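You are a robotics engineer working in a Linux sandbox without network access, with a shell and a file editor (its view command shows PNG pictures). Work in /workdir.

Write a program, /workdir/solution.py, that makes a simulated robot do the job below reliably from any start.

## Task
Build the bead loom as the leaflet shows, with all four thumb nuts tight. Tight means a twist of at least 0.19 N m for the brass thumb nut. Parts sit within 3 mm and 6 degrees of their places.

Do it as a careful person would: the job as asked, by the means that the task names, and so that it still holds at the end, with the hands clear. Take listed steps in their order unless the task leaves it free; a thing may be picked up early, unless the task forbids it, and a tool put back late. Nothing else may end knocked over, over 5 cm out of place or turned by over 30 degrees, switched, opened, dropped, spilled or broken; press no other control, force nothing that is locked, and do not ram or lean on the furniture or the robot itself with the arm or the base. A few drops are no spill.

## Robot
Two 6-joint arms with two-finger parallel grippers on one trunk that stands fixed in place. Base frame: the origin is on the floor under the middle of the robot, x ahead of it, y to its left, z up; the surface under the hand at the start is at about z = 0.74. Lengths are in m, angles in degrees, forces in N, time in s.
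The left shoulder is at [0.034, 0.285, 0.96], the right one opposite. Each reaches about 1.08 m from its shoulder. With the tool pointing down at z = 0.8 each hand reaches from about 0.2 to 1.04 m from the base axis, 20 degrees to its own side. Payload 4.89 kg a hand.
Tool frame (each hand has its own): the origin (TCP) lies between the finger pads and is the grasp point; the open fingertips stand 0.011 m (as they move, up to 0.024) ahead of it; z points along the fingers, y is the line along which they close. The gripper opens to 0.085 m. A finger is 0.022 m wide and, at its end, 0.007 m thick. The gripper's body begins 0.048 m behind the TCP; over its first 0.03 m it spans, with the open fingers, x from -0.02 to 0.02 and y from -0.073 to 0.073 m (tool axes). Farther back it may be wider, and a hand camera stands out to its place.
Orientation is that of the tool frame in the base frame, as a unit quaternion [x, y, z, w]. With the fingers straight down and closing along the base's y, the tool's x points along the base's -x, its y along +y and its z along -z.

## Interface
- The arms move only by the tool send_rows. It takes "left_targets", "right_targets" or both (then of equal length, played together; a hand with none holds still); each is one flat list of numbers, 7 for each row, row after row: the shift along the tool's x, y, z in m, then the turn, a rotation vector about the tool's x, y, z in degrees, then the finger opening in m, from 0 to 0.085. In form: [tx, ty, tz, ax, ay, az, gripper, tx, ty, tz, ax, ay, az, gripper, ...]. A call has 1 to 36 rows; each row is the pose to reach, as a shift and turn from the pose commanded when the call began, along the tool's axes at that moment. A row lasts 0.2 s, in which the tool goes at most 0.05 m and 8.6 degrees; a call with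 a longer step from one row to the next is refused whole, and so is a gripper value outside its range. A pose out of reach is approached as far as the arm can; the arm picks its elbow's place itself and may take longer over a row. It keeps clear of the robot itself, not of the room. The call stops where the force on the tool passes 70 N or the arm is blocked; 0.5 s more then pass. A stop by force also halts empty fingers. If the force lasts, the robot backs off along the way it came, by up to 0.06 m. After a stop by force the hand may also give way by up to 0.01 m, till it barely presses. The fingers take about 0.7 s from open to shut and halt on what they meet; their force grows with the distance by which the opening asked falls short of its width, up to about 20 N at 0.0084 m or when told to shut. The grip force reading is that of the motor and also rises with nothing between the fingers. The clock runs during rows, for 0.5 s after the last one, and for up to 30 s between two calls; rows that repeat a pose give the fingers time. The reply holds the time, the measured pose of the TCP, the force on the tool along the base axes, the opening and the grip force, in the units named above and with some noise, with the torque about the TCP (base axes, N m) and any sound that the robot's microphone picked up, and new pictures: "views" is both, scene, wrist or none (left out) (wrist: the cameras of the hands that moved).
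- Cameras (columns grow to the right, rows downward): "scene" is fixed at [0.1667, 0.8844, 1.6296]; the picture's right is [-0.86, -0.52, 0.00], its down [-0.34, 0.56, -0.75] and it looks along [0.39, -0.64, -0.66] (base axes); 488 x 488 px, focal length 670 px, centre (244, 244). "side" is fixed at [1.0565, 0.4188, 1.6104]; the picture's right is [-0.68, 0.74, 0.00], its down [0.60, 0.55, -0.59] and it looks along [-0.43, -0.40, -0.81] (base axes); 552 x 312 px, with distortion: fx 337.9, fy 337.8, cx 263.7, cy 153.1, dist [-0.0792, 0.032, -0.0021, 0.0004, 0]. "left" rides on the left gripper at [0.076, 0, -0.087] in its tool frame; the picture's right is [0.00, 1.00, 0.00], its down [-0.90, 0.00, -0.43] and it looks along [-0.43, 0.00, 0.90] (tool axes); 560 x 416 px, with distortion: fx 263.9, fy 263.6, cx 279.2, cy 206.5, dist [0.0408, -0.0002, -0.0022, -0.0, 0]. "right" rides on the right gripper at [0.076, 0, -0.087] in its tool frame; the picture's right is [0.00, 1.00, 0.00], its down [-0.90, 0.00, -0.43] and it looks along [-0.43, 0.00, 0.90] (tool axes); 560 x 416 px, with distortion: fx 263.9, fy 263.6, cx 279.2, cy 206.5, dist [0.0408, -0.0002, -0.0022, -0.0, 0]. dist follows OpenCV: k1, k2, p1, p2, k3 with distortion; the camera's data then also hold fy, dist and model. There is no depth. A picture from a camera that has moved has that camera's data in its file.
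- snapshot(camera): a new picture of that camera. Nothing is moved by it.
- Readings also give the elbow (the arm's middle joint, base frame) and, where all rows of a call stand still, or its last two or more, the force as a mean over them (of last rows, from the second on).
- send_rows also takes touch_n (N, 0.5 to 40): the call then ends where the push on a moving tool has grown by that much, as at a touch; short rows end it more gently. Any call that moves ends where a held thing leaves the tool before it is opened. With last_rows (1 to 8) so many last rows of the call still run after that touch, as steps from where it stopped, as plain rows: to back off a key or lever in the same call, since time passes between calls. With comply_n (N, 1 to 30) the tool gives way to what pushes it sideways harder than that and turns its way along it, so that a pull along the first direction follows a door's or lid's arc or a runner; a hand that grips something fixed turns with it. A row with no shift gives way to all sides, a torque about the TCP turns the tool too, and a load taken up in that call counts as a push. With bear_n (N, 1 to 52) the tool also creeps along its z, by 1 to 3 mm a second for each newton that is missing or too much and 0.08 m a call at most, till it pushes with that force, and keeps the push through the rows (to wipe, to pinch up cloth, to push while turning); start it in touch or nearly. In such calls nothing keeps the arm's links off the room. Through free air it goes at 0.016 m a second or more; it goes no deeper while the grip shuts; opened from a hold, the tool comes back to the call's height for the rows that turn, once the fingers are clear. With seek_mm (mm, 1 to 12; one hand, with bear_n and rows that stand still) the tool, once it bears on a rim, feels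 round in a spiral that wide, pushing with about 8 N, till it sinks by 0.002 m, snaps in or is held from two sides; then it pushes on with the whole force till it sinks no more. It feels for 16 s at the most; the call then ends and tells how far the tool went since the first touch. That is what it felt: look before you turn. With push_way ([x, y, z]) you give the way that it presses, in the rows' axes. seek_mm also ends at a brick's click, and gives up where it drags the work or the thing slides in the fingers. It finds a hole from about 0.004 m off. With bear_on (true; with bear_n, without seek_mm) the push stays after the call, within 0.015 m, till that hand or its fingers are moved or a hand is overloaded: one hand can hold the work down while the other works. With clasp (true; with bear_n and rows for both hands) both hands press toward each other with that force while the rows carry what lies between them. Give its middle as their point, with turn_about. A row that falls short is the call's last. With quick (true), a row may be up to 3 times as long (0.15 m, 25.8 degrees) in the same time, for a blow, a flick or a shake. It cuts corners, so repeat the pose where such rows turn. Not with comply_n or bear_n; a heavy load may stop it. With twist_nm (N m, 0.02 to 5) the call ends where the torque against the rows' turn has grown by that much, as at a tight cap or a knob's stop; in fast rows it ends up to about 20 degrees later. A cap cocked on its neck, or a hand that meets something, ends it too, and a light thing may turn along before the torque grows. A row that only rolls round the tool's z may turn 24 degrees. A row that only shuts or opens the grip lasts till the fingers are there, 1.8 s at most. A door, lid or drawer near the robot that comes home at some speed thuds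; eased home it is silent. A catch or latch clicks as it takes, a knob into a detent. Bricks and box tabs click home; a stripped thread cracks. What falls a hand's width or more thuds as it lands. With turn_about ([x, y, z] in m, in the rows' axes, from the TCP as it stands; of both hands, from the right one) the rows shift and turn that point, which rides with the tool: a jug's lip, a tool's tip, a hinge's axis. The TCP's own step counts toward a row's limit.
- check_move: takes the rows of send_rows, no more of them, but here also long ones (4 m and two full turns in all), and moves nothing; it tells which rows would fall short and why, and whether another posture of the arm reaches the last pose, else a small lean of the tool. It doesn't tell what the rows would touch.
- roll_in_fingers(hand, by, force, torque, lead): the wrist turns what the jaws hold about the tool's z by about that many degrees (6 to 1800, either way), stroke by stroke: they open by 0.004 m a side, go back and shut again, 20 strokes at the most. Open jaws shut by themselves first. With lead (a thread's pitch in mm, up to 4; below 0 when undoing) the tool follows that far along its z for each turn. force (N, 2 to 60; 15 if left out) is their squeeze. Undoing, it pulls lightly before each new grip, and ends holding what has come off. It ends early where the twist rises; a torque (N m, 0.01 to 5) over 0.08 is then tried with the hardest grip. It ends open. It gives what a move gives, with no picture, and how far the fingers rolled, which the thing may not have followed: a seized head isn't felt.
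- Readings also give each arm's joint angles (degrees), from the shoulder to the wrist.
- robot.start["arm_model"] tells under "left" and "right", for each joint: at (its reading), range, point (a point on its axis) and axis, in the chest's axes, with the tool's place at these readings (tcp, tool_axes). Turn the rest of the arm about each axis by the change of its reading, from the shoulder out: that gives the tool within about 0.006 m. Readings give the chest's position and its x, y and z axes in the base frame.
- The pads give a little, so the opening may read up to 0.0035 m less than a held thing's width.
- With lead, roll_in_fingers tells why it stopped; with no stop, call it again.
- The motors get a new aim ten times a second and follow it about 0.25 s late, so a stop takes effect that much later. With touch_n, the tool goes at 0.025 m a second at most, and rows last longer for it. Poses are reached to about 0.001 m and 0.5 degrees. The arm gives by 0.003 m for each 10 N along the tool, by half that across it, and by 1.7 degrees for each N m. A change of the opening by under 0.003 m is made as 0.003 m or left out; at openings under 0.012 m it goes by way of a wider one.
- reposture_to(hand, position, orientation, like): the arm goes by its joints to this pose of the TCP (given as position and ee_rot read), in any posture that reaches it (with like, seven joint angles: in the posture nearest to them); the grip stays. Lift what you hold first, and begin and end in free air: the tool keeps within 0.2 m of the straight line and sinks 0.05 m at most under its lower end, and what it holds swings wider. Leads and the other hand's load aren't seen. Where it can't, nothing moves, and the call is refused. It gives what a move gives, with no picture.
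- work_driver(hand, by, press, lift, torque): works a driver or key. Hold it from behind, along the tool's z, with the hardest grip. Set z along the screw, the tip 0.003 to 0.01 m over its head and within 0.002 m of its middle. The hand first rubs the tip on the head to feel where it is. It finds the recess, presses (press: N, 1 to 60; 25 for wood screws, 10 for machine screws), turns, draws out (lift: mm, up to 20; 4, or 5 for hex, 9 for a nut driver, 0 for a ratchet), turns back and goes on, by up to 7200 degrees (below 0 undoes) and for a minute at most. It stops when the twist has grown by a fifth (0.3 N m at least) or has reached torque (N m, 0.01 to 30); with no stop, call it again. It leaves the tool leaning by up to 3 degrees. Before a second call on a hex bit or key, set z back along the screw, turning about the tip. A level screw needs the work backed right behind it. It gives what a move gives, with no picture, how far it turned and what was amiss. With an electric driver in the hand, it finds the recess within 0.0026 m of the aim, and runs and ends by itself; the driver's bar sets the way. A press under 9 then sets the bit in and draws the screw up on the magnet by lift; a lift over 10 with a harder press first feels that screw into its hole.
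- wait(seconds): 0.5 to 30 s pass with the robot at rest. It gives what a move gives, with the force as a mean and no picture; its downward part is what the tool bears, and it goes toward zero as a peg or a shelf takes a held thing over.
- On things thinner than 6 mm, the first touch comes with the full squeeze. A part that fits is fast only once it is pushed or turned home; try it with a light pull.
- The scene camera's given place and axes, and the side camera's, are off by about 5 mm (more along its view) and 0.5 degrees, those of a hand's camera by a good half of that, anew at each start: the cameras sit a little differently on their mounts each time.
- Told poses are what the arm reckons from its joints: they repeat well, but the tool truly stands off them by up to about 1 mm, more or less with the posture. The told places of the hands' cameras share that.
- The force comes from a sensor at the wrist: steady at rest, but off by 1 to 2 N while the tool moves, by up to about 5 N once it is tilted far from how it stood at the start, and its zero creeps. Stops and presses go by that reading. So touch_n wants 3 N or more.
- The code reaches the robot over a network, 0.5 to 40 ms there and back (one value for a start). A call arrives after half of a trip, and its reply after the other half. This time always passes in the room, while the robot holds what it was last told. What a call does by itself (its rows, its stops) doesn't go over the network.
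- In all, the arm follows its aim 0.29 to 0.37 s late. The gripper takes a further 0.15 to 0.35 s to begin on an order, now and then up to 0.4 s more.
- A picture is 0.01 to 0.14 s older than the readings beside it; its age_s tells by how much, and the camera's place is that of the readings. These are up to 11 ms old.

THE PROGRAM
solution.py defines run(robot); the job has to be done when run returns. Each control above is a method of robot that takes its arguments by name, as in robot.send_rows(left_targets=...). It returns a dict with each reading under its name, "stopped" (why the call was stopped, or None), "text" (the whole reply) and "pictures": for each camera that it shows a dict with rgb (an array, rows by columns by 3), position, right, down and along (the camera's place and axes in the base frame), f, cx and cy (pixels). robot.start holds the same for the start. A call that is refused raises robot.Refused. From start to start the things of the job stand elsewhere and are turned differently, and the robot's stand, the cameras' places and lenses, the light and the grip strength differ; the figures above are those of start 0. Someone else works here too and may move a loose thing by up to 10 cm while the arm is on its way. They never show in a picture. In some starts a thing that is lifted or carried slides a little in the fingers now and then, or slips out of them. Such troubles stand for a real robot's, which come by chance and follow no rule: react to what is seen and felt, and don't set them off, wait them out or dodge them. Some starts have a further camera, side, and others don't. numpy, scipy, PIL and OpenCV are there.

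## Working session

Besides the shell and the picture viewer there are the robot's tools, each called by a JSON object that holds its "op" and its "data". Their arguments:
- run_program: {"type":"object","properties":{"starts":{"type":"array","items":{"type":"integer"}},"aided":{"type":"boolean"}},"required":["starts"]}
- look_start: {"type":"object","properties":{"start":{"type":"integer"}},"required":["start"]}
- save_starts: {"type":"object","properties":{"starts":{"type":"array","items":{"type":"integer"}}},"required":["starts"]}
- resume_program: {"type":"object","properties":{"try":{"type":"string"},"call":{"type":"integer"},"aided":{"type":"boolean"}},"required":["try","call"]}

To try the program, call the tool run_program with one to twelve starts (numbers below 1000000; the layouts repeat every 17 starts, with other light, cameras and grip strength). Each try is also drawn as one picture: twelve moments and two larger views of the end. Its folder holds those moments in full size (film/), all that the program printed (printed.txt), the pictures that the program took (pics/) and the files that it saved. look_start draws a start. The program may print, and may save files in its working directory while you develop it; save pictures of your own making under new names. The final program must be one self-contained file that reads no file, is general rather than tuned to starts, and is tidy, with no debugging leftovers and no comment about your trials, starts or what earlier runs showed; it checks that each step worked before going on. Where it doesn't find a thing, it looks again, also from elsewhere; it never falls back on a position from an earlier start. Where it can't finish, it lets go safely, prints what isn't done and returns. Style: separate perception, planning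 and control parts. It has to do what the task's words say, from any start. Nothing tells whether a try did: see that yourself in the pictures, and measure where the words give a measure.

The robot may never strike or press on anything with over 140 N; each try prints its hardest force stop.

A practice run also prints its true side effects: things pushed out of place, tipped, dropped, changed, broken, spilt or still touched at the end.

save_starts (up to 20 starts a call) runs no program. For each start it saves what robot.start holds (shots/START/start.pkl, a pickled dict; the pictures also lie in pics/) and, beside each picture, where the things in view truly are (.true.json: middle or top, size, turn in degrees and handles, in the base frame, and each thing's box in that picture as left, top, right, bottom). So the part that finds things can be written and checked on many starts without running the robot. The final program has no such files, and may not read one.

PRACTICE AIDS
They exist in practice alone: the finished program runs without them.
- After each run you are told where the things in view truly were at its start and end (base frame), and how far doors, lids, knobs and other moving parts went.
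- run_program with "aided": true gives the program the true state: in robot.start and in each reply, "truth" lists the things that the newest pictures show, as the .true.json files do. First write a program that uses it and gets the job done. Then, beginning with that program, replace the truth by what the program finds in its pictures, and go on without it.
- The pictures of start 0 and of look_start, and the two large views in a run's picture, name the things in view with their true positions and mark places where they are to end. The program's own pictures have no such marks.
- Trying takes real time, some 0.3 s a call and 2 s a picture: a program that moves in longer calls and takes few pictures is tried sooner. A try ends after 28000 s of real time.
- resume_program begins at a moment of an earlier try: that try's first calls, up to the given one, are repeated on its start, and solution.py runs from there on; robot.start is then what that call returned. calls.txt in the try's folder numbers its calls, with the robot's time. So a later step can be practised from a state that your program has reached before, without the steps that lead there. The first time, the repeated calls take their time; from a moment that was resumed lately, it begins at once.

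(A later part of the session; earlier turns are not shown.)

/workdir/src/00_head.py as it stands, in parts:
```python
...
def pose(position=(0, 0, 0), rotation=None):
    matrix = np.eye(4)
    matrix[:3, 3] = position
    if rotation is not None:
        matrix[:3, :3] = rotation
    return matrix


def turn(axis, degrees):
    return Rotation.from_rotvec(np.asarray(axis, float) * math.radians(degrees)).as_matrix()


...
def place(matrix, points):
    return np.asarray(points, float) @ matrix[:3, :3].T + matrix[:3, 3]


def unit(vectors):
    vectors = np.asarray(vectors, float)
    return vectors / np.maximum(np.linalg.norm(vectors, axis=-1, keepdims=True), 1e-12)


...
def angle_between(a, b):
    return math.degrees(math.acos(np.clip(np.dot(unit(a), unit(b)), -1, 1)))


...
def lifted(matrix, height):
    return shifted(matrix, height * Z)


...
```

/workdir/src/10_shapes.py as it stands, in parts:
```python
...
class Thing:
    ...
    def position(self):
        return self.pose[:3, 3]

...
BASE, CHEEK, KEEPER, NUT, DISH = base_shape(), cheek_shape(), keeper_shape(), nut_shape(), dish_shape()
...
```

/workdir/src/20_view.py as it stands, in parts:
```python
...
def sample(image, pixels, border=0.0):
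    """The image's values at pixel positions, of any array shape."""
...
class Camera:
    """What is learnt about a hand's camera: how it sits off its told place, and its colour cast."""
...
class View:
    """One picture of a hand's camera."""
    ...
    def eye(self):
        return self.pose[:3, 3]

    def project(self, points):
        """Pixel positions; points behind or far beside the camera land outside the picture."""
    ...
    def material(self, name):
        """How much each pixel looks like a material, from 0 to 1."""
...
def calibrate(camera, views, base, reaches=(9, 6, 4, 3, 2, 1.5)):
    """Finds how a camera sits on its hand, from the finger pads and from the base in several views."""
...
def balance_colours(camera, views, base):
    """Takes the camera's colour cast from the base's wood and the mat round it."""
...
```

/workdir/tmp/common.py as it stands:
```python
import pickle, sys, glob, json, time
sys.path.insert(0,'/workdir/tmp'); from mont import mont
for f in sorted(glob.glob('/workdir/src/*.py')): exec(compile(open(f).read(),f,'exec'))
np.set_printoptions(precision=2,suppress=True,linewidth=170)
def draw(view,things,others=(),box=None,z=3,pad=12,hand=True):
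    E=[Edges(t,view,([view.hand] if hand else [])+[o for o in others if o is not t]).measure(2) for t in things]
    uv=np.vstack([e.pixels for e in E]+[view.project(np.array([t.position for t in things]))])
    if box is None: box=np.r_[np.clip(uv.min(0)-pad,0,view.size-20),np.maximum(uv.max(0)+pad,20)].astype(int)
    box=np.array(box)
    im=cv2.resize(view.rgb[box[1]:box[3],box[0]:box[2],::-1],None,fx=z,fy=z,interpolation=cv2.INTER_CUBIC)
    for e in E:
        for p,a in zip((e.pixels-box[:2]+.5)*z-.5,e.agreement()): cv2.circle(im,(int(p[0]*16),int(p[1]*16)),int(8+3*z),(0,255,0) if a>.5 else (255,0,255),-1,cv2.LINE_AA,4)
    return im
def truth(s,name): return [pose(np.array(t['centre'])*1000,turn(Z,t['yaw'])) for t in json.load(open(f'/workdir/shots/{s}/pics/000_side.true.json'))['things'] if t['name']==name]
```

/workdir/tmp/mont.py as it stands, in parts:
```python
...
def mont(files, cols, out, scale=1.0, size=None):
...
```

{"op": "run_program", "data": {"starts": [0,2,3,5,7,9,10,12,13,15], "aided": true}}

```text
start 0: the program ran to its end; ended at 68 s after 23 calls; force stops 0; side effects: none; picture: runs/013_start0/film.png
truly, at the start (base frame, m): loom base middle [0.734, -0.026, 0.783], turned -95.0 degrees; loom cheek middle [0.616, 0.213, 0.769], turned -77.0 degrees; axle keeper middle [0.595, 0.305, 0.753], turned -77.0 degrees; loom cheek middle [0.672, 0.226, 0.769], turned -77.0 degrees; axle keeper middle [0.651, 0.318, 0.753], turned -77.0 degrees; loom cheek middle [0.729, 0.239, 0.769], turned -77.0 degrees; axle keeper middle [0.708, 0.331, 0.753], turned -77.0 degrees; loom cheek middle [0.785, 0.252, 0.769], turned -77.0 degrees; axle keeper middle [0.764, 0.344, 0.753], turned -77.0 degrees; warp roller middle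 [0.756, -0.24, 0.762], turned -88.0 degrees; spring bar middle [0.591, -0.448, 0.747], turned -125.0 degrees; warp roller middle [0.758, -0.328, 0.762], turned -88.0 degrees; spring bar middle [0.713, -0.464, 0.747], turned 68.0 degrees; bead dish middle [0.642, -0.349, 0.755], turned 180.0 degrees; brass thumb nut middle [0.616, -0.251, 0.753], turned 92.0 degrees; brass thumb nut middle [0.617, -0.296, 0.753], turned 92.0 degrees
truly, at the end (base frame, m): loom base middle [0.734, -0.026, 0.783], turned -95.0 degrees; loom cheek middle [0.616, 0.213, 0.769], turned -77.0 degrees; axle keeper middle [0.595, 0.305, 0.753], turned -77.0 degrees; loom cheek middle [0.672, 0.226, 0.769], turned -77.0 degrees; axle keeper middle [0.651, 0.318, 0.753], turned -77.0 degrees; loom cheek middle [0.729, 0.239, 0.769], turned -77.0 degrees; axle keeper middle [0.708, 0.331, 0.753], turned -77.0 degrees; loom cheek middle [0.785, 0.252, 0.769], turned -77.0 degrees; axle keeper middle [0.764, 0.344, 0.753], turned -77.0 degrees; warp roller middle [0.756, -0.24, 0.762], turned -88.0 degrees; spring bar middle [0.591, -0.448, 0.747], turned -125.0 degrees; warp roller middle [0.758, -0.328, 0.762], turned -88.0 degrees; spring bar middle [0.713, -0.464, 0.747], turned 68.0 degrees; bead dish middle [0.642, -0.349, 0.755], turned 180.0 degrees; brass thumb nut middle [0.616, -0.251, 0.753], turned 92.0 degrees; brass thumb nut middle [0.617, -0.296, 0.753], turned 92.0 degrees

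start 2: the program ran to its end; ended at 66 s after 23 calls; force stops 0; side effects: none; picture: runs/013_start2/film.png
truly, at the start (base frame, m): loom base middle [0.728, -0.069, 0.783], turned -92.0 degrees; loom cheek middle [0.667, 0.21, 0.769], turned -92.0 degrees; axle keeper middle [0.669, 0.304, 0.753], turned -92.0 degrees; loom cheek middle [0.725, 0.208, 0.769], turned -92.0 degrees; axle keeper middle [0.727, 0.302, 0.753], turned -92.0 degrees; loom cheek middle [0.783, 0.207, 0.769], turned -92.0 degrees; axle keeper middle [0.785, 0.301, 0.753], turned -92.0 degrees; loom cheek middle [0.841, 0.205, 0.769], turned -92.0 degrees; axle keeper middle [0.843, 0.299, 0.753], turned -92.0 degrees; warp roller middle [0.79, -0.291, 0.758], turned 90.0 degrees; spring bar middle [0.76, -0.346, 0.762], turned -101.0 degrees; warp roller middle [0.641, -0.537, 0.751], turned -106.0 degrees; spring bar middle [0.74, -0.487, 0.757], turned -7.0 degrees; bead dish middle [0.644, -0.394, 0.755], turned -20.0 degrees; brass thumb nut middle [0.63, -0.282, 0.753], turned 79.0 degrees; brass thumb nut middle [0.744, -0.395, 0.753], turned 146.0 degrees
truly, at the end (base frame, m): loom base middle [0.728, -0.069, 0.783], turned -92.0 degrees; loom cheek middle [0.667, 0.21, 0.769], turned -92.0 degrees; axle keeper middle [0.669, 0.304, 0.753], turned -92.0 degrees; loom cheek middle [0.725, 0.208, 0.769], turned -92.0 degrees; axle keeper middle [0.727, 0.302, 0.753], turned -92.0 degrees; loom cheek middle [0.783, 0.207, 0.769], turned -92.0 degrees; axle keeper middle [0.785, 0.301, 0.753], turned -92.0 degrees; loom cheek middle [0.841, 0.205, 0.769], turned -92.0 degrees; axle keeper middle [0.843, 0.299, 0.753], turned -92.0 degrees;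 warp roller middle [0.79, -0.291, 0.758], turned 90.0 degrees; spring bar middle [0.76, -0.346, 0.762], turned -101.0 degrees; warp roller middle [0.641, -0.537, 0.751], turned -106.0 degrees; spring bar middle [0.74, -0.487, 0.757], turned -7.0 degrees; bead dish middle [0.644, -0.394, 0.755], turned -20.0 degrees; brass thumb nut middle [0.63, -0.282, 0.753], turned 79.0 degrees; brass thumb nut middle [0.744, -0.395, 0.753], turned 146.0 degrees

start 3: the program ran to its end; ended at 67 s after 23 calls; force stops 0; side effects: none; picture: runs/013_start3/film.png
truly, at the start (base frame, m): loom base middle [0.763, -0.137, 0.783], turned -88.0 degrees; loom cheek middle [0.64, 0.135, 0.769], turned -83.0 degrees; axle keeper middle [0.629, 0.229, 0.753], turned -83.0 degrees; loom cheek middle [0.698, 0.142, 0.769], turned -83.0 degrees; axle keeper middle [0.687, 0.236, 0.753], turned -83.0 degrees; loom cheek middle [0.756, 0.149, 0.769], turned -83.0 degrees; axle keeper middle [0.744, 0.243, 0.753], turned -83.0 degrees; loom cheek middle [0.813, 0.156, 0.769], turned -83.0 degrees; axle keeper middle [0.802, 0.25, 0.753], turned -83.0 degrees; warp roller middle [0.765, -0.341, 0.762], turned -91.0 degrees; spring bar middle [0.764, -0.385, 0.762], turned -91.0 degrees; warp roller middle [0.764, -0.429, 0.762], turned -91.0 degrees; spring bar middle [0.738, -0.482, 0.753], turned 118.0 degrees; bead dish middle [0.647, -0.467, 0.755], turned -1.0 degrees; brass thumb nut middle [0.61, -0.54, 0.747], turned 30.0 degrees; brass thumb nut middle [0.624, -0.391, 0.753], turned 89.0 degrees
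truly, at the end (base frame, m): loom base middle [0.763, -0.137, 0.783], turned -88.0 degrees; loom cheek middle [0.64, 0.135, 0.769], turned -83.0 degrees; axle keeper middle [0.629, 0.229, 0.753], turned -83.0 degrees; loom cheek middle [0.698, 0.142, 0.769], turned -83.0 degrees; axle keeper middle [0.687, 0.236, 0.753], turned -83.0 degrees; loom cheek middle [0.756, 0.149, 0.769], turned -83.0 degrees; axle keeper middle [0.744, 0.243, 0.753], turned -83.0 degrees; loom cheek middle [0.813, 0.156, 0.769], turned -83.0 degrees; axle keeper middle [0.802, 0.25, 0.753], turned -83.0 degrees; warp roller middle [0.765, -0.341, 0.762], turned -91.0 degrees; spring bar middle [0.764, -0.385, 0.762], turned -91.0 degrees; warp roller middle [0.764, -0.429, 0.762], turned -91.0 degrees; spring bar middle [0.738, -0.482, 0.753], turned 118.0 degrees; bead dish middle [0.647, -0.467, 0.755], turned -1.0 degrees; brass thumb nut middle [0.61, -0.54, 0.747], turned 30.0 degrees; brass thumb nut middle [0.624, -0.391, 0.753], turned 89.0 degrees

start 5: the program ran to its end; ended at 67 s after 23 calls; force stops 0; side effects: none; picture: runs/013_start5/film.png
truly, at the start (base frame, m): loom base middle [0.705, 0.018, 0.783], turned -96.0 degrees; loom cheek middle [0.577, 0.299, 0.769], turned -90.0 degrees; axle keeper middle [0.577, 0.393, 0.753], turned -90.0 degrees; loom cheek middle [0.635, 0.299, 0.769], turned -90.0 degrees; axle keeper middle [0.635, 0.393, 0.753], turned -90.0 degrees; loom cheek middle [0.693, 0.298, 0.769], turned -90.0 degrees; axle keeper middle [0.693, 0.392, 0.753], turned -90.0 degrees; loom cheek middle [0.751, 0.298, 0.769], turned -90.0 degrees; axle keeper middle [0.751, 0.392, 0.753], turned -90.0 degrees;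 warp roller middle [0.76, -0.198, 0.762], turned -90.0 degrees; spring bar middle [0.76, -0.242, 0.762], turned -90.0 degrees; warp roller middle [0.76, -0.286, 0.762], turned -90.0 degrees; spring bar middle [0.76, -0.33, 0.762], turned -90.0 degrees; bead dish middle [0.665, -0.308, 0.755], turned -88.0 degrees; brass thumb nut middle [0.667, -0.247, 0.753], turned 93.0 degrees; brass thumb nut middle [0.645, -0.387, 0.749], turned 30.0 degrees
truly, at the end (base frame, m): loom base middle [0.705, 0.018, 0.783], turned -96.0 degrees; loom cheek middle [0.577, 0.299, 0.769], turned -90.0 degrees; axle keeper middle [0.577, 0.393, 0.753], turned -90.0 degrees; loom cheek middle [0.635, 0.299, 0.769], turned -90.0 degrees; axle keeper middle [0.635, 0.393, 0.753], turned -90.0 degrees; loom cheek middle [0.693, 0.298, 0.769], turned -90.0 degrees; axle keeper middle [0.693, 0.392, 0.753], turned -90.0 degrees; loom cheek middle [0.751, 0.298, 0.769], turned -90.0 degrees; axle keeper middle [0.751, 0.392, 0.753], turned -90.0 degrees; warp roller middle [0.76, -0.198, 0.762], turned -90.0 degrees; spring bar middle [0.76, -0.242, 0.762], turned -90.0 degrees; warp roller middle [0.76, -0.286, 0.762], turned -90.0 degrees; spring bar middle [0.76, -0.33, 0.762], turned -90.0 degrees; bead dish middle [0.665, -0.308, 0.755], turned -88.0 degrees; brass thumb nut middle [0.667, -0.247, 0.753], turned 93.0 degrees; brass thumb nut middle [0.645, -0.387, 0.749], turned 30.0 degrees

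start 7: the program ran to its end; ended at 68 s after 23 calls; force stops 0; side effects: none; picture: runs/013_start7/film.png
truly, at the start (base frame, m): loom base middle [0.757, -0.059, 0.783], turned -79.0 degrees; loom cheek middle [0.637, 0.197, 0.769], turned -92.0 degrees; axle keeper middle [0.64, 0.29, 0.753], turned -92.0 degrees; loom cheek middle [0.695, 0.195, 0.769], turned -92.0 degrees; axle keeper middle [0.698, 0.289, 0.753], turned -92.0 degrees; loom cheek middle [0.753, 0.193, 0.769], turned -92.0 degrees; axle keeper middle [0.756, 0.287, 0.753], turned -92.0 degrees; loom cheek middle [0.811, 0.191, 0.769], turned -92.0 degrees; axle keeper middle [0.814, 0.285, 0.753], turned -92.0 degrees; warp roller middle [0.771, -0.294, 0.759], turned 126.0 degrees; spring bar middle [0.753, -0.345, 0.762], turned -92.0 degrees; warp roller middle [0.751, -0.389, 0.762], turned -92.0 degrees; spring bar middle [0.787, -0.51, 0.747], turned 108.0 degrees; bead dish middle [0.634, -0.424, 0.755], turned -2.0 degrees; brass thumb nut middle [0.615, -0.303, 0.753], turned 88.0 degrees; brass thumb nut middle [0.625, -0.485, 0.748], turned -151.0 degrees
truly, at the end (base frame, m): loom base middle [0.757, -0.059, 0.783], turned -79.0 degrees; loom cheek middle [0.637, 0.197, 0.769], turned -92.0 degrees; axle keeper middle [0.64, 0.29, 0.753], turned -92.0 degrees; loom cheek middle [0.695, 0.195, 0.769], turned -92.0 degrees; axle keeper middle [0.698, 0.289, 0.753], turned -92.0 degrees; loom cheek middle [0.753, 0.193, 0.769], turned -92.0 degrees; axle keeper middle [0.756, 0.287, 0.753], turned -92.0 degrees; loom cheek middle [0.811, 0.191, 0.769], turned -92.0 degrees; axle keeper middle [0.814, 0.285, 0.753], turned -92.0 degrees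; warp roller middle [0.771, -0.294, 0.759], turned 126.0 degrees; spring bar middle [0.753, -0.345, 0.762], turned -92.0 degrees; warp roller middle [0.751, -0.389, 0.762], turned -92.0 degrees; spring bar middle [0.787, -0.51, 0.747], turned 108.0 degrees; bead dish middle [0.634, -0.424, 0.755], turned -2.0 degrees; brass thumb nut middle [0.615, -0.303, 0.753], turned 88.0 degrees; brass thumb nut middle [0.625, -0.485, 0.748], turned -151.0 degrees

start 9: the program ran to its end; ended at 66 s after 23 calls; force stops 0; side effects: none; picture: runs/013_start9/film.png
truly, at the start (base frame, m): loom base middle [0.541, -0.058, 0.783], turned -71.0 degrees; loom cheek middle [0.457, 0.197, 0.769], turned -89.0 degrees; axle keeper middle [0.456, 0.291, 0.753], turned -89.0 degrees; loom cheek middle [0.515, 0.198, 0.769], turned -89.0 degrees; axle keeper middle [0.514, 0.292, 0.753], turned -89.0 degrees; loom cheek middle [0.573, 0.198, 0.769], turned -89.0 degrees; axle keeper middle [0.572, 0.292, 0.753], turned -89.0 degrees; loom cheek middle [0.631, 0.199, 0.769], turned -89.0 degrees; axle keeper middle [0.63, 0.293, 0.753], turned -89.0 degrees; warp roller middle [0.61, -0.298, 0.762], turned -90.0 degrees; spring bar middle [0.61, -0.342, 0.762], turned -90.0 degrees; warp roller middle [0.61, -0.386, 0.762], turned -90.0 degrees; spring bar middle [0.61, -0.508, 0.747], turned 61.0 degrees; bead dish middle [0.506, -0.421, 0.755], turned -4.0 degrees; brass thumb nut middle [0.47, -0.305, 0.753], turned 90.0 degrees; brass thumb nut middle [0.47, -0.35, 0.753], turned 90.0 degrees
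truly, at the end (base frame, m): loom base middle [0.541, -0.058, 0.783], turned -71.0 degrees; loom cheek middle [0.457, 0.197, 0.769], turned -89.0 degrees; axle keeper middle [0.456, 0.291, 0.753], turned -89.0 degrees; loom cheek middle [0.515, 0.198, 0.769], turned -89.0 degrees; axle keeper middle [0.514, 0.292, 0.753], turned -89.0 degrees; loom cheek middle [0.573, 0.198, 0.769], turned -89.0 degrees; axle keeper middle [0.572, 0.292, 0.753], turned -89.0 degrees; loom cheek middle [0.631, 0.199, 0.769], turned -89.0 degrees; axle keeper middle [0.63, 0.293, 0.753], turned -89.0 degrees; warp roller middle [0.61, -0.298, 0.762], turned -90.0 degrees; spring bar middle [0.61, -0.342, 0.762], turned -90.0 degrees; warp roller middle [0.61, -0.386, 0.762], turned -90.0 degrees; spring bar middle [0.61, -0.508, 0.747], turned 61.0 degrees; bead dish middle [0.506, -0.421, 0.755], turned -4.0 degrees; brass thumb nut middle [0.47, -0.305, 0.753], turned 90.0 degrees; brass thumb nut middle [0.47, -0.35, 0.753], turned 90.0 degrees

start 10: the program ran to its end; ended at 67 s after 23 calls; force stops 0; side effects: none; picture: runs/013_start10/film.png
truly, at the start (base frame, m): loom base middle [0.556, 0.024, 0.783], turned -84.0 degrees; loom cheek middle [0.421, 0.282, 0.769], turned -92.0 degrees; axle keeper middle [0.425, 0.375, 0.753], turned -92.0 degrees; loom cheek middle [0.479, 0.279, 0.769], turned -92.0 degrees; axle keeper middle [0.483, 0.373, 0.753], turned -92.0 degrees; loom cheek middle [0.537, 0.277, 0.769], turned -92.0 degrees; axle keeper middle [0.541, 0.371, 0.753], turned -92.0 degrees; loom cheek middle [0.595, 0.275, 0.769], turned -92.0 degrees; axle keeper middle [0.599, 0.369, 0.753], turned -92.0 degrees; warp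 roller middle [0.608, -0.201, 0.762], turned -94.0 degrees; spring bar middle [0.605, -0.245, 0.762], turned -94.0 degrees; warp roller middle [0.601, -0.289, 0.762], turned -94.0 degrees; spring bar middle [0.592, -0.409, 0.747], turned 55.0 degrees; bead dish middle [0.483, -0.319, 0.755], turned -4.0 degrees; brass thumb nut middle [0.5, -0.185, 0.753], turned -114.0 degrees; brass thumb nut middle [0.462, -0.259, 0.753], turned -4.0 degrees
truly, at the end (base frame, m): loom base middle [0.556, 0.024, 0.783], turned -84.0 degrees; loom cheek middle [0.421, 0.282, 0.769], turned -92.0 degrees; axle keeper middle [0.425, 0.375, 0.753], turned -92.0 degrees; loom cheek middle [0.479, 0.279, 0.769], turned -92.0 degrees; axle keeper middle [0.483, 0.373, 0.753], turned -92.0 degrees; loom cheek middle [0.537, 0.277, 0.769], turned -92.0 degrees; axle keeper middle [0.541, 0.371, 0.753], turned -92.0 degrees; loom cheek middle [0.595, 0.275, 0.769], turned -92.0 degrees; axle keeper middle [0.599, 0.369, 0.753], turned -92.0 degrees; warp roller middle [0.608, -0.201, 0.762], turned -94.0 degrees; spring bar middle [0.605, -0.245, 0.762], turned -94.0 degrees; warp roller middle [0.601, -0.289, 0.762], turned -94.0 degrees; spring bar middle [0.592, -0.409, 0.747], turned 55.0 degrees; bead dish middle [0.483, -0.319, 0.755], turned -4.0 degrees; brass thumb nut middle [0.5, -0.185, 0.753], turned -114.0 degrees; brass thumb nut middle [0.462, -0.259, 0.753], turned -4.0 degrees

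start 12: the program ran to its end; ended at 65 s after 23 calls; force stops 0; side effects: none; picture: runs/013_start12/film.png
truly, at the start (base frame, m): loom base middle [0.777, 0.07, 0.783], turned -86.0 degrees; loom cheek middle [0.57, 0.35, 0.769], turned -97.0 degrees; axle keeper middle [0.581, 0.443, 0.753], turned -97.0 degrees; loom cheek middle [0.628, 0.343, 0.769], turned -97.0 degrees; axle keeper middle [0.639, 0.436, 0.753], turned -97.0 degrees; loom cheek middle [0.685, 0.336, 0.769], turned -97.0 degrees; axle keeper middle [0.697, 0.429, 0.753], turned -97.0 degrees; loom cheek middle [0.743, 0.329, 0.769], turned -97.0 degrees; axle keeper middle [0.754, 0.422, 0.753], turned -97.0 degrees; warp roller middle [0.765, -0.144, 0.762], turned -86.0 degrees; spring bar middle [0.828, -0.334, 0.747], turned 91.0 degrees; warp roller middle [0.771, -0.231, 0.762], turned -86.0 degrees; spring bar middle [0.78, -0.35, 0.753], turned -69.0 degrees; bead dish middle [0.658, -0.278, 0.755], turned 4.0 degrees; brass thumb nut middle [0.614, -0.134, 0.754], turned -36.0 degrees; brass thumb nut middle [0.754, -0.19, 0.753], turned -52.0 degrees
truly, at the end (base frame, m): loom base middle [0.777, 0.07, 0.783], turned -86.0 degrees; loom cheek middle [0.57, 0.35, 0.769], turned -97.0 degrees; axle keeper middle [0.581, 0.443, 0.753], turned -97.0 degrees; loom cheek middle [0.628, 0.343, 0.769], turned -97.0 degrees; axle keeper middle [0.639, 0.436, 0.753], turned -97.0 degrees; loom cheek middle [0.685, 0.336, 0.769], turned -97.0 degrees; axle keeper middle [0.697, 0.429, 0.753], turned -97.0 degrees; loom cheek middle [0.743, 0.329, 0.769], turned -97.0 degrees; axle keeper middle [0.754, 0.422, 0.753], turned -97.0 degrees; warp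 roller middle [0.765, -0.144, 0.762], turned -86.0 degrees; spring bar middle [0.828, -0.334, 0.747], turned 91.0 degrees; warp roller middle [0.771, -0.231, 0.762], turned -86.0 degrees; spring bar middle [0.78, -0.35, 0.753], turned -69.0 degrees; bead dish middle [0.658, -0.278, 0.755], turned 4.0 degrees; brass thumb nut middle [0.614, -0.134, 0.754], turned -36.0 degrees; brass thumb nut middle [0.754, -0.19, 0.753], turned -52.0 degrees

start 13: the program ran to its end; ended at 68 s after 23 calls; force stops 0; side effects: none; picture: runs/013_start13/film.png
truly, at the start (base frame, m): loom base middle [0.821, -0.055, 0.783], turned -92.0 degrees; loom cheek middle [0.67, 0.2, 0.769], turned -90.0 degrees; axle keeper middle [0.67, 0.294, 0.753], turned -90.0 degrees; loom cheek middle [0.728, 0.2, 0.769], turned -90.0 degrees; axle keeper middle [0.728, 0.294, 0.753], turned -90.0 degrees; loom cheek middle [0.786, 0.2, 0.769], turned -90.0 degrees; axle keeper middle [0.786, 0.294, 0.753], turned -90.0 degrees; loom cheek middle [0.844, 0.2, 0.769], turned -90.0 degrees; axle keeper middle [0.844, 0.294, 0.753], turned -90.0 degrees; warp roller middle [0.813, -0.279, 0.762], turned -96.0 degrees; spring bar middle [0.808, -0.323, 0.762], turned -96.0 degrees; warp roller middle [0.803, -0.367, 0.762], turned -96.0 degrees; spring bar middle [0.799, -0.41, 0.762], turned -96.0 degrees; bead dish middle [0.684, -0.393, 0.755], turned -6.0 degrees; brass thumb nut middle [0.673, -0.271, 0.753], turned 84.0 degrees; brass thumb nut middle [0.662, -0.451, 0.749], turned -56.0 degrees
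truly, at the end (base frame, m): loom base middle [0.821, -0.055, 0.783], turned -92.0 degrees; loom cheek middle [0.67, 0.2, 0.769], turned -90.0 degrees; axle keeper middle [0.67, 0.294, 0.753], turned -90.0 degrees; loom cheek middle [0.728, 0.2, 0.769], turned -90.0 degrees; axle keeper middle [0.728, 0.294, 0.753], turned -90.0 degrees; loom cheek middle [0.786, 0.2, 0.769], turned -90.0 degrees; axle keeper middle [0.786, 0.294, 0.753], turned -90.0 degrees; loom cheek middle [0.844, 0.2, 0.769], turned -90.0 degrees; axle keeper middle [0.844, 0.294, 0.753], turned -90.0 degrees; warp roller middle [0.813, -0.279, 0.762], turned -96.0 degrees; spring bar middle [0.808, -0.323, 0.762], turned -96.0 degrees; warp roller middle [0.803, -0.367, 0.762], turned -96.0 degrees; spring bar middle [0.799, -0.41, 0.762], turned -96.0 degrees; bead dish middle [0.684, -0.393, 0.755], turned -6.0 degrees; brass thumb nut middle [0.673, -0.271, 0.753], turned 84.0 degrees; brass thumb nut middle [0.662, -0.451, 0.749], turned -56.0 degrees

start 15: the program ran to its end; ended at 68 s after 23 calls; force stops 0; side effects: none; picture: runs/013_start15/film.png
truly, at the start (base frame, m): loom base middle [0.661, -0.086, 0.783], turned -86.0 degrees; loom cheek middle [0.527, 0.175, 0.769], turned -95.0 degrees; axle keeper middle [0.535, 0.269, 0.753], turned -95.0 degrees; loom cheek middle [0.585, 0.17, 0.769], turned -95.0 degrees; axle keeper middle [0.593, 0.264, 0.753], turned -95.0 degrees; loom cheek middle [0.643, 0.165, 0.769], turned -95.0 degrees; axle keeper middle [0.651, 0.259, 0.753], turned -95.0 degrees; loom cheek middle [0.701, 0.16, 0.769], turned -95.0 degrees; axle keeper middle [0.709, 0.254, 0.753], turned -95.0 degrees; warp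 roller middle [0.71, -0.298, 0.762], turned -90.0 degrees; spring bar middle [0.71, -0.342, 0.762], turned -90.0 degrees; warp roller middle [0.71, -0.386, 0.762], turned -90.0 degrees; spring bar middle [0.71, -0.43, 0.762], turned -90.0 degrees; bead dish middle [0.594, -0.425, 0.755], turned 0.0 degrees; brass thumb nut middle [0.57, -0.305, 0.753], turned 90.0 degrees; brass thumb nut middle [0.57, -0.35, 0.753], turned 90.0 degrees
truly, at the end (base frame, m): loom base middle [0.661, -0.086, 0.783], turned -86.0 degrees; loom cheek middle [0.527, 0.175, 0.769], turned -95.0 degrees; axle keeper middle [0.535, 0.269, 0.753], turned -95.0 degrees; loom cheek middle [0.585, 0.17, 0.769], turned -95.0 degrees; axle keeper middle [0.593, 0.264, 0.753], turned -95.0 degrees; loom cheek middle [0.643, 0.165, 0.769], turned -95.0 degrees; axle keeper middle [0.651, 0.259, 0.753], turned -95.0 degrees; loom cheek middle [0.701, 0.16, 0.769], turned -95.0 degrees; axle keeper middle [0.709, 0.254, 0.753], turned -95.0 degrees; warp roller middle [0.71, -0.298, 0.762], turned -90.0 degrees; spring bar middle [0.71, -0.342, 0.762], turned -90.0 degrees; warp roller middle [0.71, -0.386, 0.762], turned -90.0 degrees; spring bar middle [0.71, -0.43, 0.762], turned -90.0 degrees; bead dish middle [0.594, -0.425, 0.755], turned 0.0 degrees; brass thumb nut middle [0.57, -0.305, 0.753], turned 90.0 degrees; brass thumb nut middle [0.57, -0.35, 0.753], turned 90.0 degrees
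```

```bash
cd /workdir
cat >> tmp/common.py <<'E'
STARTS=(0,2,3,5,7,9,10,12,13,15)
def load(s,run='013'):
    out,T=pickle.load(open(f'/workdir/runs/{run}_start{s}/out.pkl','rb'))
    cams={k:Camera() for k in ('left','right')}; V={}
    for tag,side,pic,op in out: V.setdefault((tag,side),[]).append(View(pic,cams[side],min(op,85)))
    get=lambda n:[pose(np.array(x['centre'])*1000,turn(Z,x['yaw'])) for x in T if x['name']==n]
    return cams,V,get
E
python - <<'E'
exec(open('/workdir/tmp/common.py').read())
cams,V,get=load(9)
ims=[v.rgb[::-1,::-1,::-1] for k in (('over','left'),('over','right'),('inspect','right'),('calib','right')) for v in V[k]][:9]
mont(ims,3,'tmp/a.png',0.8)
E
```

```text
(no output)
```

View /workdir/tmp/a.png

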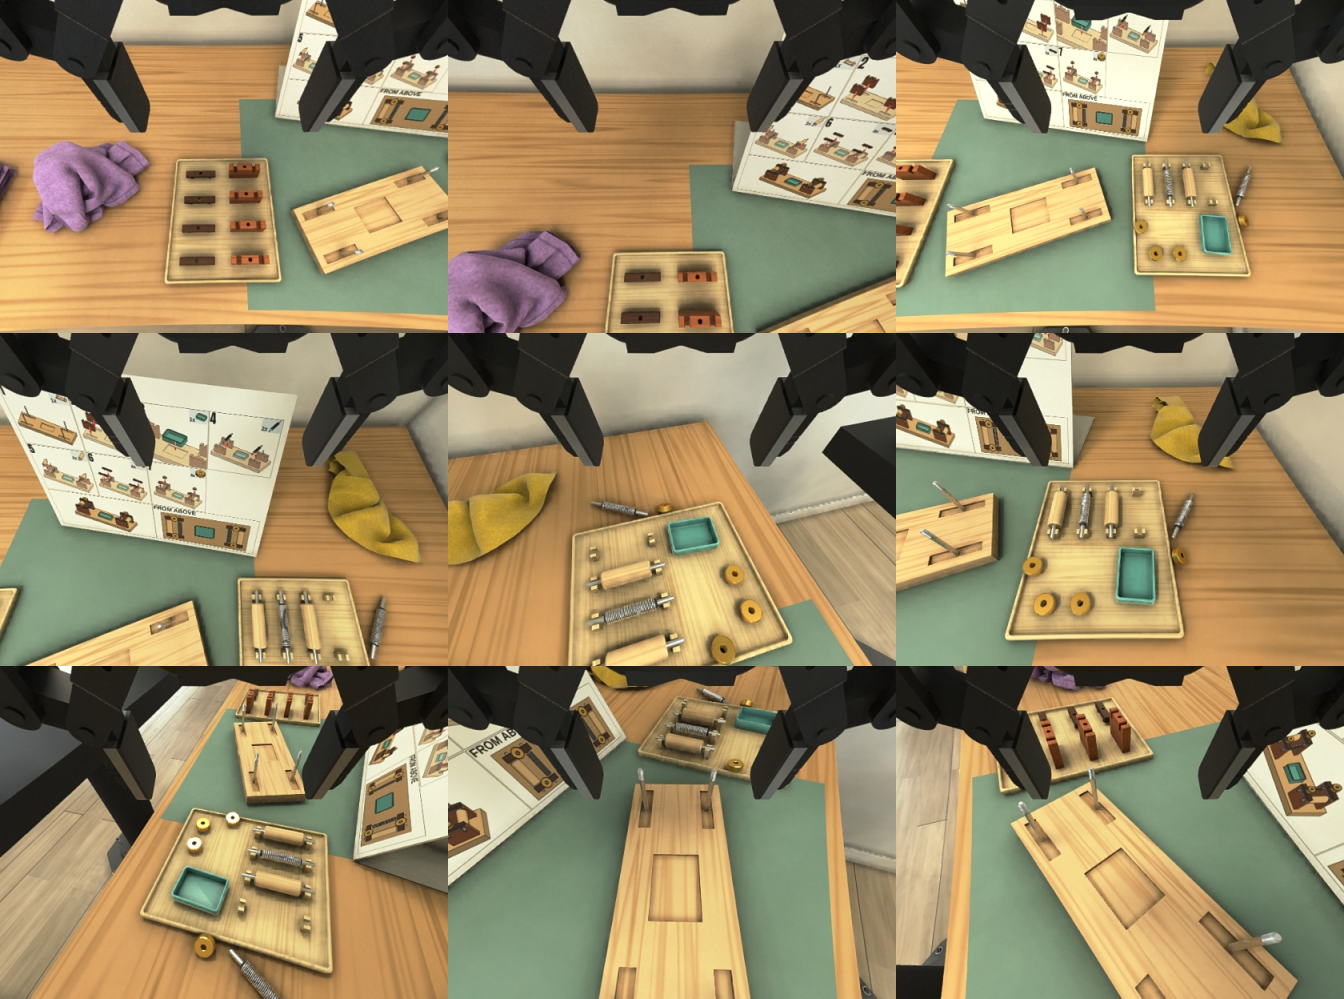

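```bash
cd /workdir && cat > tmp/c1.py <<'E'
exec(open('/workdir/tmp/common.py').read())
res={}
for s in STARTS:
    cams,V,get=load(s); res[s]={}
    for side in cams:
        b=Thing(BASE,lifted(get('loom base')[0],-43)); t0=b.position.copy()
        q=calibrate(cams[side],V['calib',side],b); balance_colours(cams[side],V['calib',side],b)
        v=V['over',side][0]; P=np.stack(np.meshgrid(np.arange(420,720,5.),np.arange(-700,700,5.),[740.]),-1).reshape(-1,3); px=v.project(P); ok=sample(v.clear,px)>.99
        t=sample(v.tint,px[ok])[:,:2]; m=np.median(t[t[:,0]>np.percentile(t[:,0],55)],0)
        print(s,side[0],round(q,2),(b.position-t0).round(1),'cast',cams[side].cast,'table',m-cams[side].cast)
        res[s][side]=(cams[side].error,cams[side].cast,b.pose)
pickle.dump(res,open('tmp/cal.pkl','wb'))
E
python tmp/c1.py; cat >> tmp/common.py <<'E'
def loadcal(s):
    cams,V,get=load(s); r=pickle.load(open('/workdir/tmp/cal.pkl','rb'))[s]
    for k in cams: cams[k].error,cams[k].cast=r[k][:2]
    return cams,V,get,Thing(BASE,r['right'][2])
def ortho(v,F,hx,hy,z,step=0.5):
    P=np.stack(np.meshgrid(np.arange(-hx,hx+step/2,step),np.arange(hy,-hy-step/2,-step),[z]),-1)[:,:,0]
    return sample(v.rgb[:,:,::-1].astype(np.float32),v.project(place(F,P))).astype(np.uint8)
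E
python - <<'E'
exec(open('/workdir/tmp/common.py').read())
cams,V,get,base=loadcal(15)
C=get('loom cheek')+get('axle keeper'); F=pose(np.r_[np.mean([c[:2,3] for c in C],0),740],C[0][:3,:3]@turn(Z,90))
def grid(im,hx,hy,step):
    im=im.copy()
    for x in range(-hx//10*10,hx+1,10):
        for y in range(-hy//10*10,hy+1,10): cv2.circle(im,(int((x+hx)/step),int((hy-y)/step)),2 if x%50==0 and y%50==0 else 0,(255,0,0),-1)
    return im
a=grid(ortho(V['inspect','left'][1],F,150,120,11,.45),150,120,.45)
F=pose((660,-364,740))
b=grid(ortho(V['inspect','right'][1],F,150,120,11,.45),150,120,.45)
mont([a,b],2,'tmp/a.png')
E
```

```text
0 l 0.94 [-0.2  1.2 -0.6] cast [-0.02 -0.25] table [ 0.16 -0.1 ]
0 r 0.92 [0.7 1.8 1.5] cast [ 0.01 -0.3 ] table [ 0.27 -0.17]
2 l 0.92 [-0.9 -0.2 -0.1] cast [ 0.05 -0.27] table [ 0.23 -0.13]
2 r 0.93 [-0.8 -0.5  1.2] cast [ 0.05 -0.29] table [ 0.23 -0.17]
3 l 0.92 [-0.2  0.1 -0.2] cast [ 0.02 -0.28] table [ 0.23 -0.16]
3 r 0.91 [ 0.3 -0.1  1.6] cast [ 0.04 -0.27] table [ 0.24 -0.16]
5 l 0.92 [-0.3 -0.6 -0.2] cast [ 0.06 -0.31] table [ 0.19 -0.13]
5 r 0.92 [0.3 0.6 0.9] cast [ 0.03 -0.28] table [ 0.24 -0.16]
7 l 0.94 [-1.  -0.6 -0.4] cast [ 0.04 -0.32] table [ 0.2  -0.16]
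7 r 0.95 [-1.2  0.3  2.1] cast [ 0.11 -0.38] table [ 0.27 -0.17]
9 l 0.94 [ 0.4 -0.1  0.5] cast [ 0.05 -0.3 ] table [ 0.24 -0.15]
9 r 0.95 [-0.3  0.6  0.5] cast [ 0.02 -0.32] table [ 0.25 -0.16]
10 l 0.95 [ 0.2  1.2 -0.3] cast [ 0.16 -0.38] table [ 0.19 -0.11]
10 r 0.95 [-0.   0.6  0.8] cast [-0.01 -0.3 ] table [ 0.3  -0.18]
12 l 0.95 [ 0.2 -0.3 -0.2] cast [ 0.03 -0.22] table [ 0.15 -0.12]
12 r 0.95 [-0.1  0.3  1.6] cast [ 0.02 -0.23] table [ 0.25 -0.16]
13 l 0.95 [-0.1 -0.5  0.1] cast [ 0.08 -0.23] table [ 0.23 -0.16]
13 r 0.92 [-0.4 -0.7  1. ] cast [ 0.07 -0.26] table [ 0.23 -0.16]
15 l 0.92 [ 0.5 -0.2  0.7] cast [ 0.03 -0.28] table [ 0.21 -0.15]
15 r 0.95 [1.1 0.5 1.1] cast [ 0.04 -0.32] table [ 0.3  -0.18]
```

View /workdir/tmp/a.png

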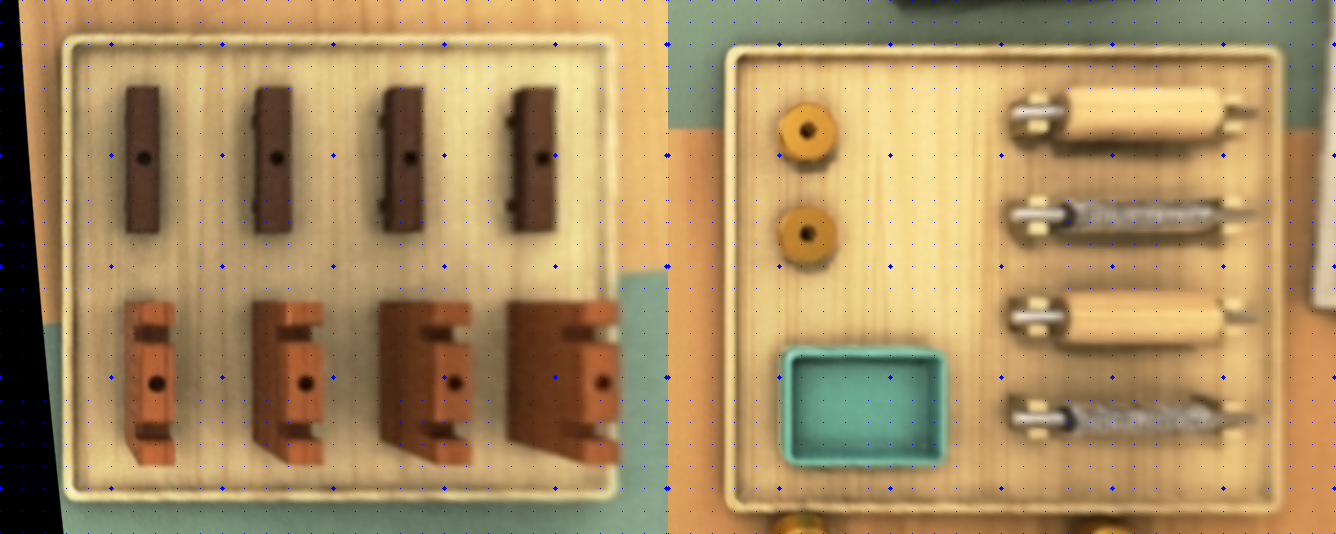

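```bash
cd /workdir && python - <<'E'
exec(open('/workdir/tmp/common.py').read())
cams,V,get,base=loadcal(9)
def ray(v,px):
    K=np.array([[v.focal[0],0,v.centre[0]],[0,v.focal[1],v.centre[1]],[0,0,1]])
    n=cv2.undistortPoints(np.array([[px]],float),K,v.distortion)[0,0]; return v.pose[:3,:3]@unit(np.r_[n,1])
m=lambda x,y,c,r:((559.5-(x-c*448)/.8),(415.5-(y-r*333)/.8))
def on(v,px,z=740): d=ray(v,px); return v.eye+d*(z-v.eye[2])/d[2]
R0,R1=V['over','right']; L0,L1=V['over','left']
br=on(R1,m(258,556,0,1)); bl=on(R1,m(62,526,0,1)); print(br,bl,on(L1,m(733,190,1,0)),on(R0,m(1147,140,2,0)),np.linalg.norm(br-bl))
w=unit(bl-br); d=ray(R1,m(297,396,0,1)); top=R1.eye+d*((br-R1.eye)@w)/(d@w); print(top,top-br,np.linalg.norm(top-br),angle_between(top-br,Z))
for s in (9,13,3):
    cams,V,get,base=loadcal(s)
    for v in (V['over','right'][1],V['over','left'][1]):
        t=v.tint-np.r_[v.camera.cast,0]; 
        P=np.stack(np.meshgrid(np.arange(600,1100,5.),np.arange(-300,300,5.),[760.]),-1).reshape(-1,3); px=v.project(P); ok=sample(v.clear,px)>.99
        x=sample(t.astype(np.float32),px[ok]); x=x[(x[:,1]>0.12)&(x[:,2]>0)]; print(s,len(x),np.percentile(x,[10,50,90],axis=0).T.round(2).tolist())
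E
```

```text
[ 728.24 -307.45  740.  ] [795.47 114.12 740.  ] [798.42 106.45 740.  ] [ 733.   -303.08  740.  ] 426.89703836293006
[ 886.6  -332.71  993.41] [158.35 -25.25 253.41] 299.8802504834122 32.325541277406295
9 3929 [[-0.02, -0.02, 0.0], [0.17, 0.2, 0.22], [0.26, 0.43, 0.46]]
9 2188 [[-0.03, -0.03, -0.01], [0.15, 0.18, 0.2], [0.3, 0.46, 0.48]]
13 1562 [[-0.22, -0.01, 0.0], [0.12, 0.13, 0.15], [0.02, 0.35, 0.6]]
13 773 [[-0.02, -0.0, 0.01], [0.12, 0.13, 0.13], [0.05, 0.34, 0.43]]
3 1687 [[-0.2, -0.01, 0.01], [0.13, 0.19, 0.2], [0.04, 0.42, 0.46]]
3 894 [[-0.02, -0.01, 0.01], [0.13, 0.18, 0.2], [0.07, 0.36, 0.41]]
```

```bash
cd /workdir && python - <<'E'
exec(open('/workdir/tmp/common.py').read())
ims=[]
for s,side,k in ((10,'left',0),(12,'left',1),(7,'left',2),(0,'right',1),(7,'right',0),(12,'right',2)):
    cams,V,get,base=loadcal(s); v=V['inspect',side][k]
    im=v.rgb[20:300,110:450,::-1].copy(); o=np.zeros(im.shape)
    for n,c in (('red wood',(0,0,255)),('dark wood',(0,200,0)),('teal',(160,160,0)),('brass',(0,255,255)),('steel',(255,90,90))): o+=(v.material(n)*v.clear)[20:300,110:450,None]*c
    ims+=[im,np.clip(o,0,255).astype(np.uint8)]
mont(ims,4,'tmp/a.png')
E
```

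```text
(no output)
```

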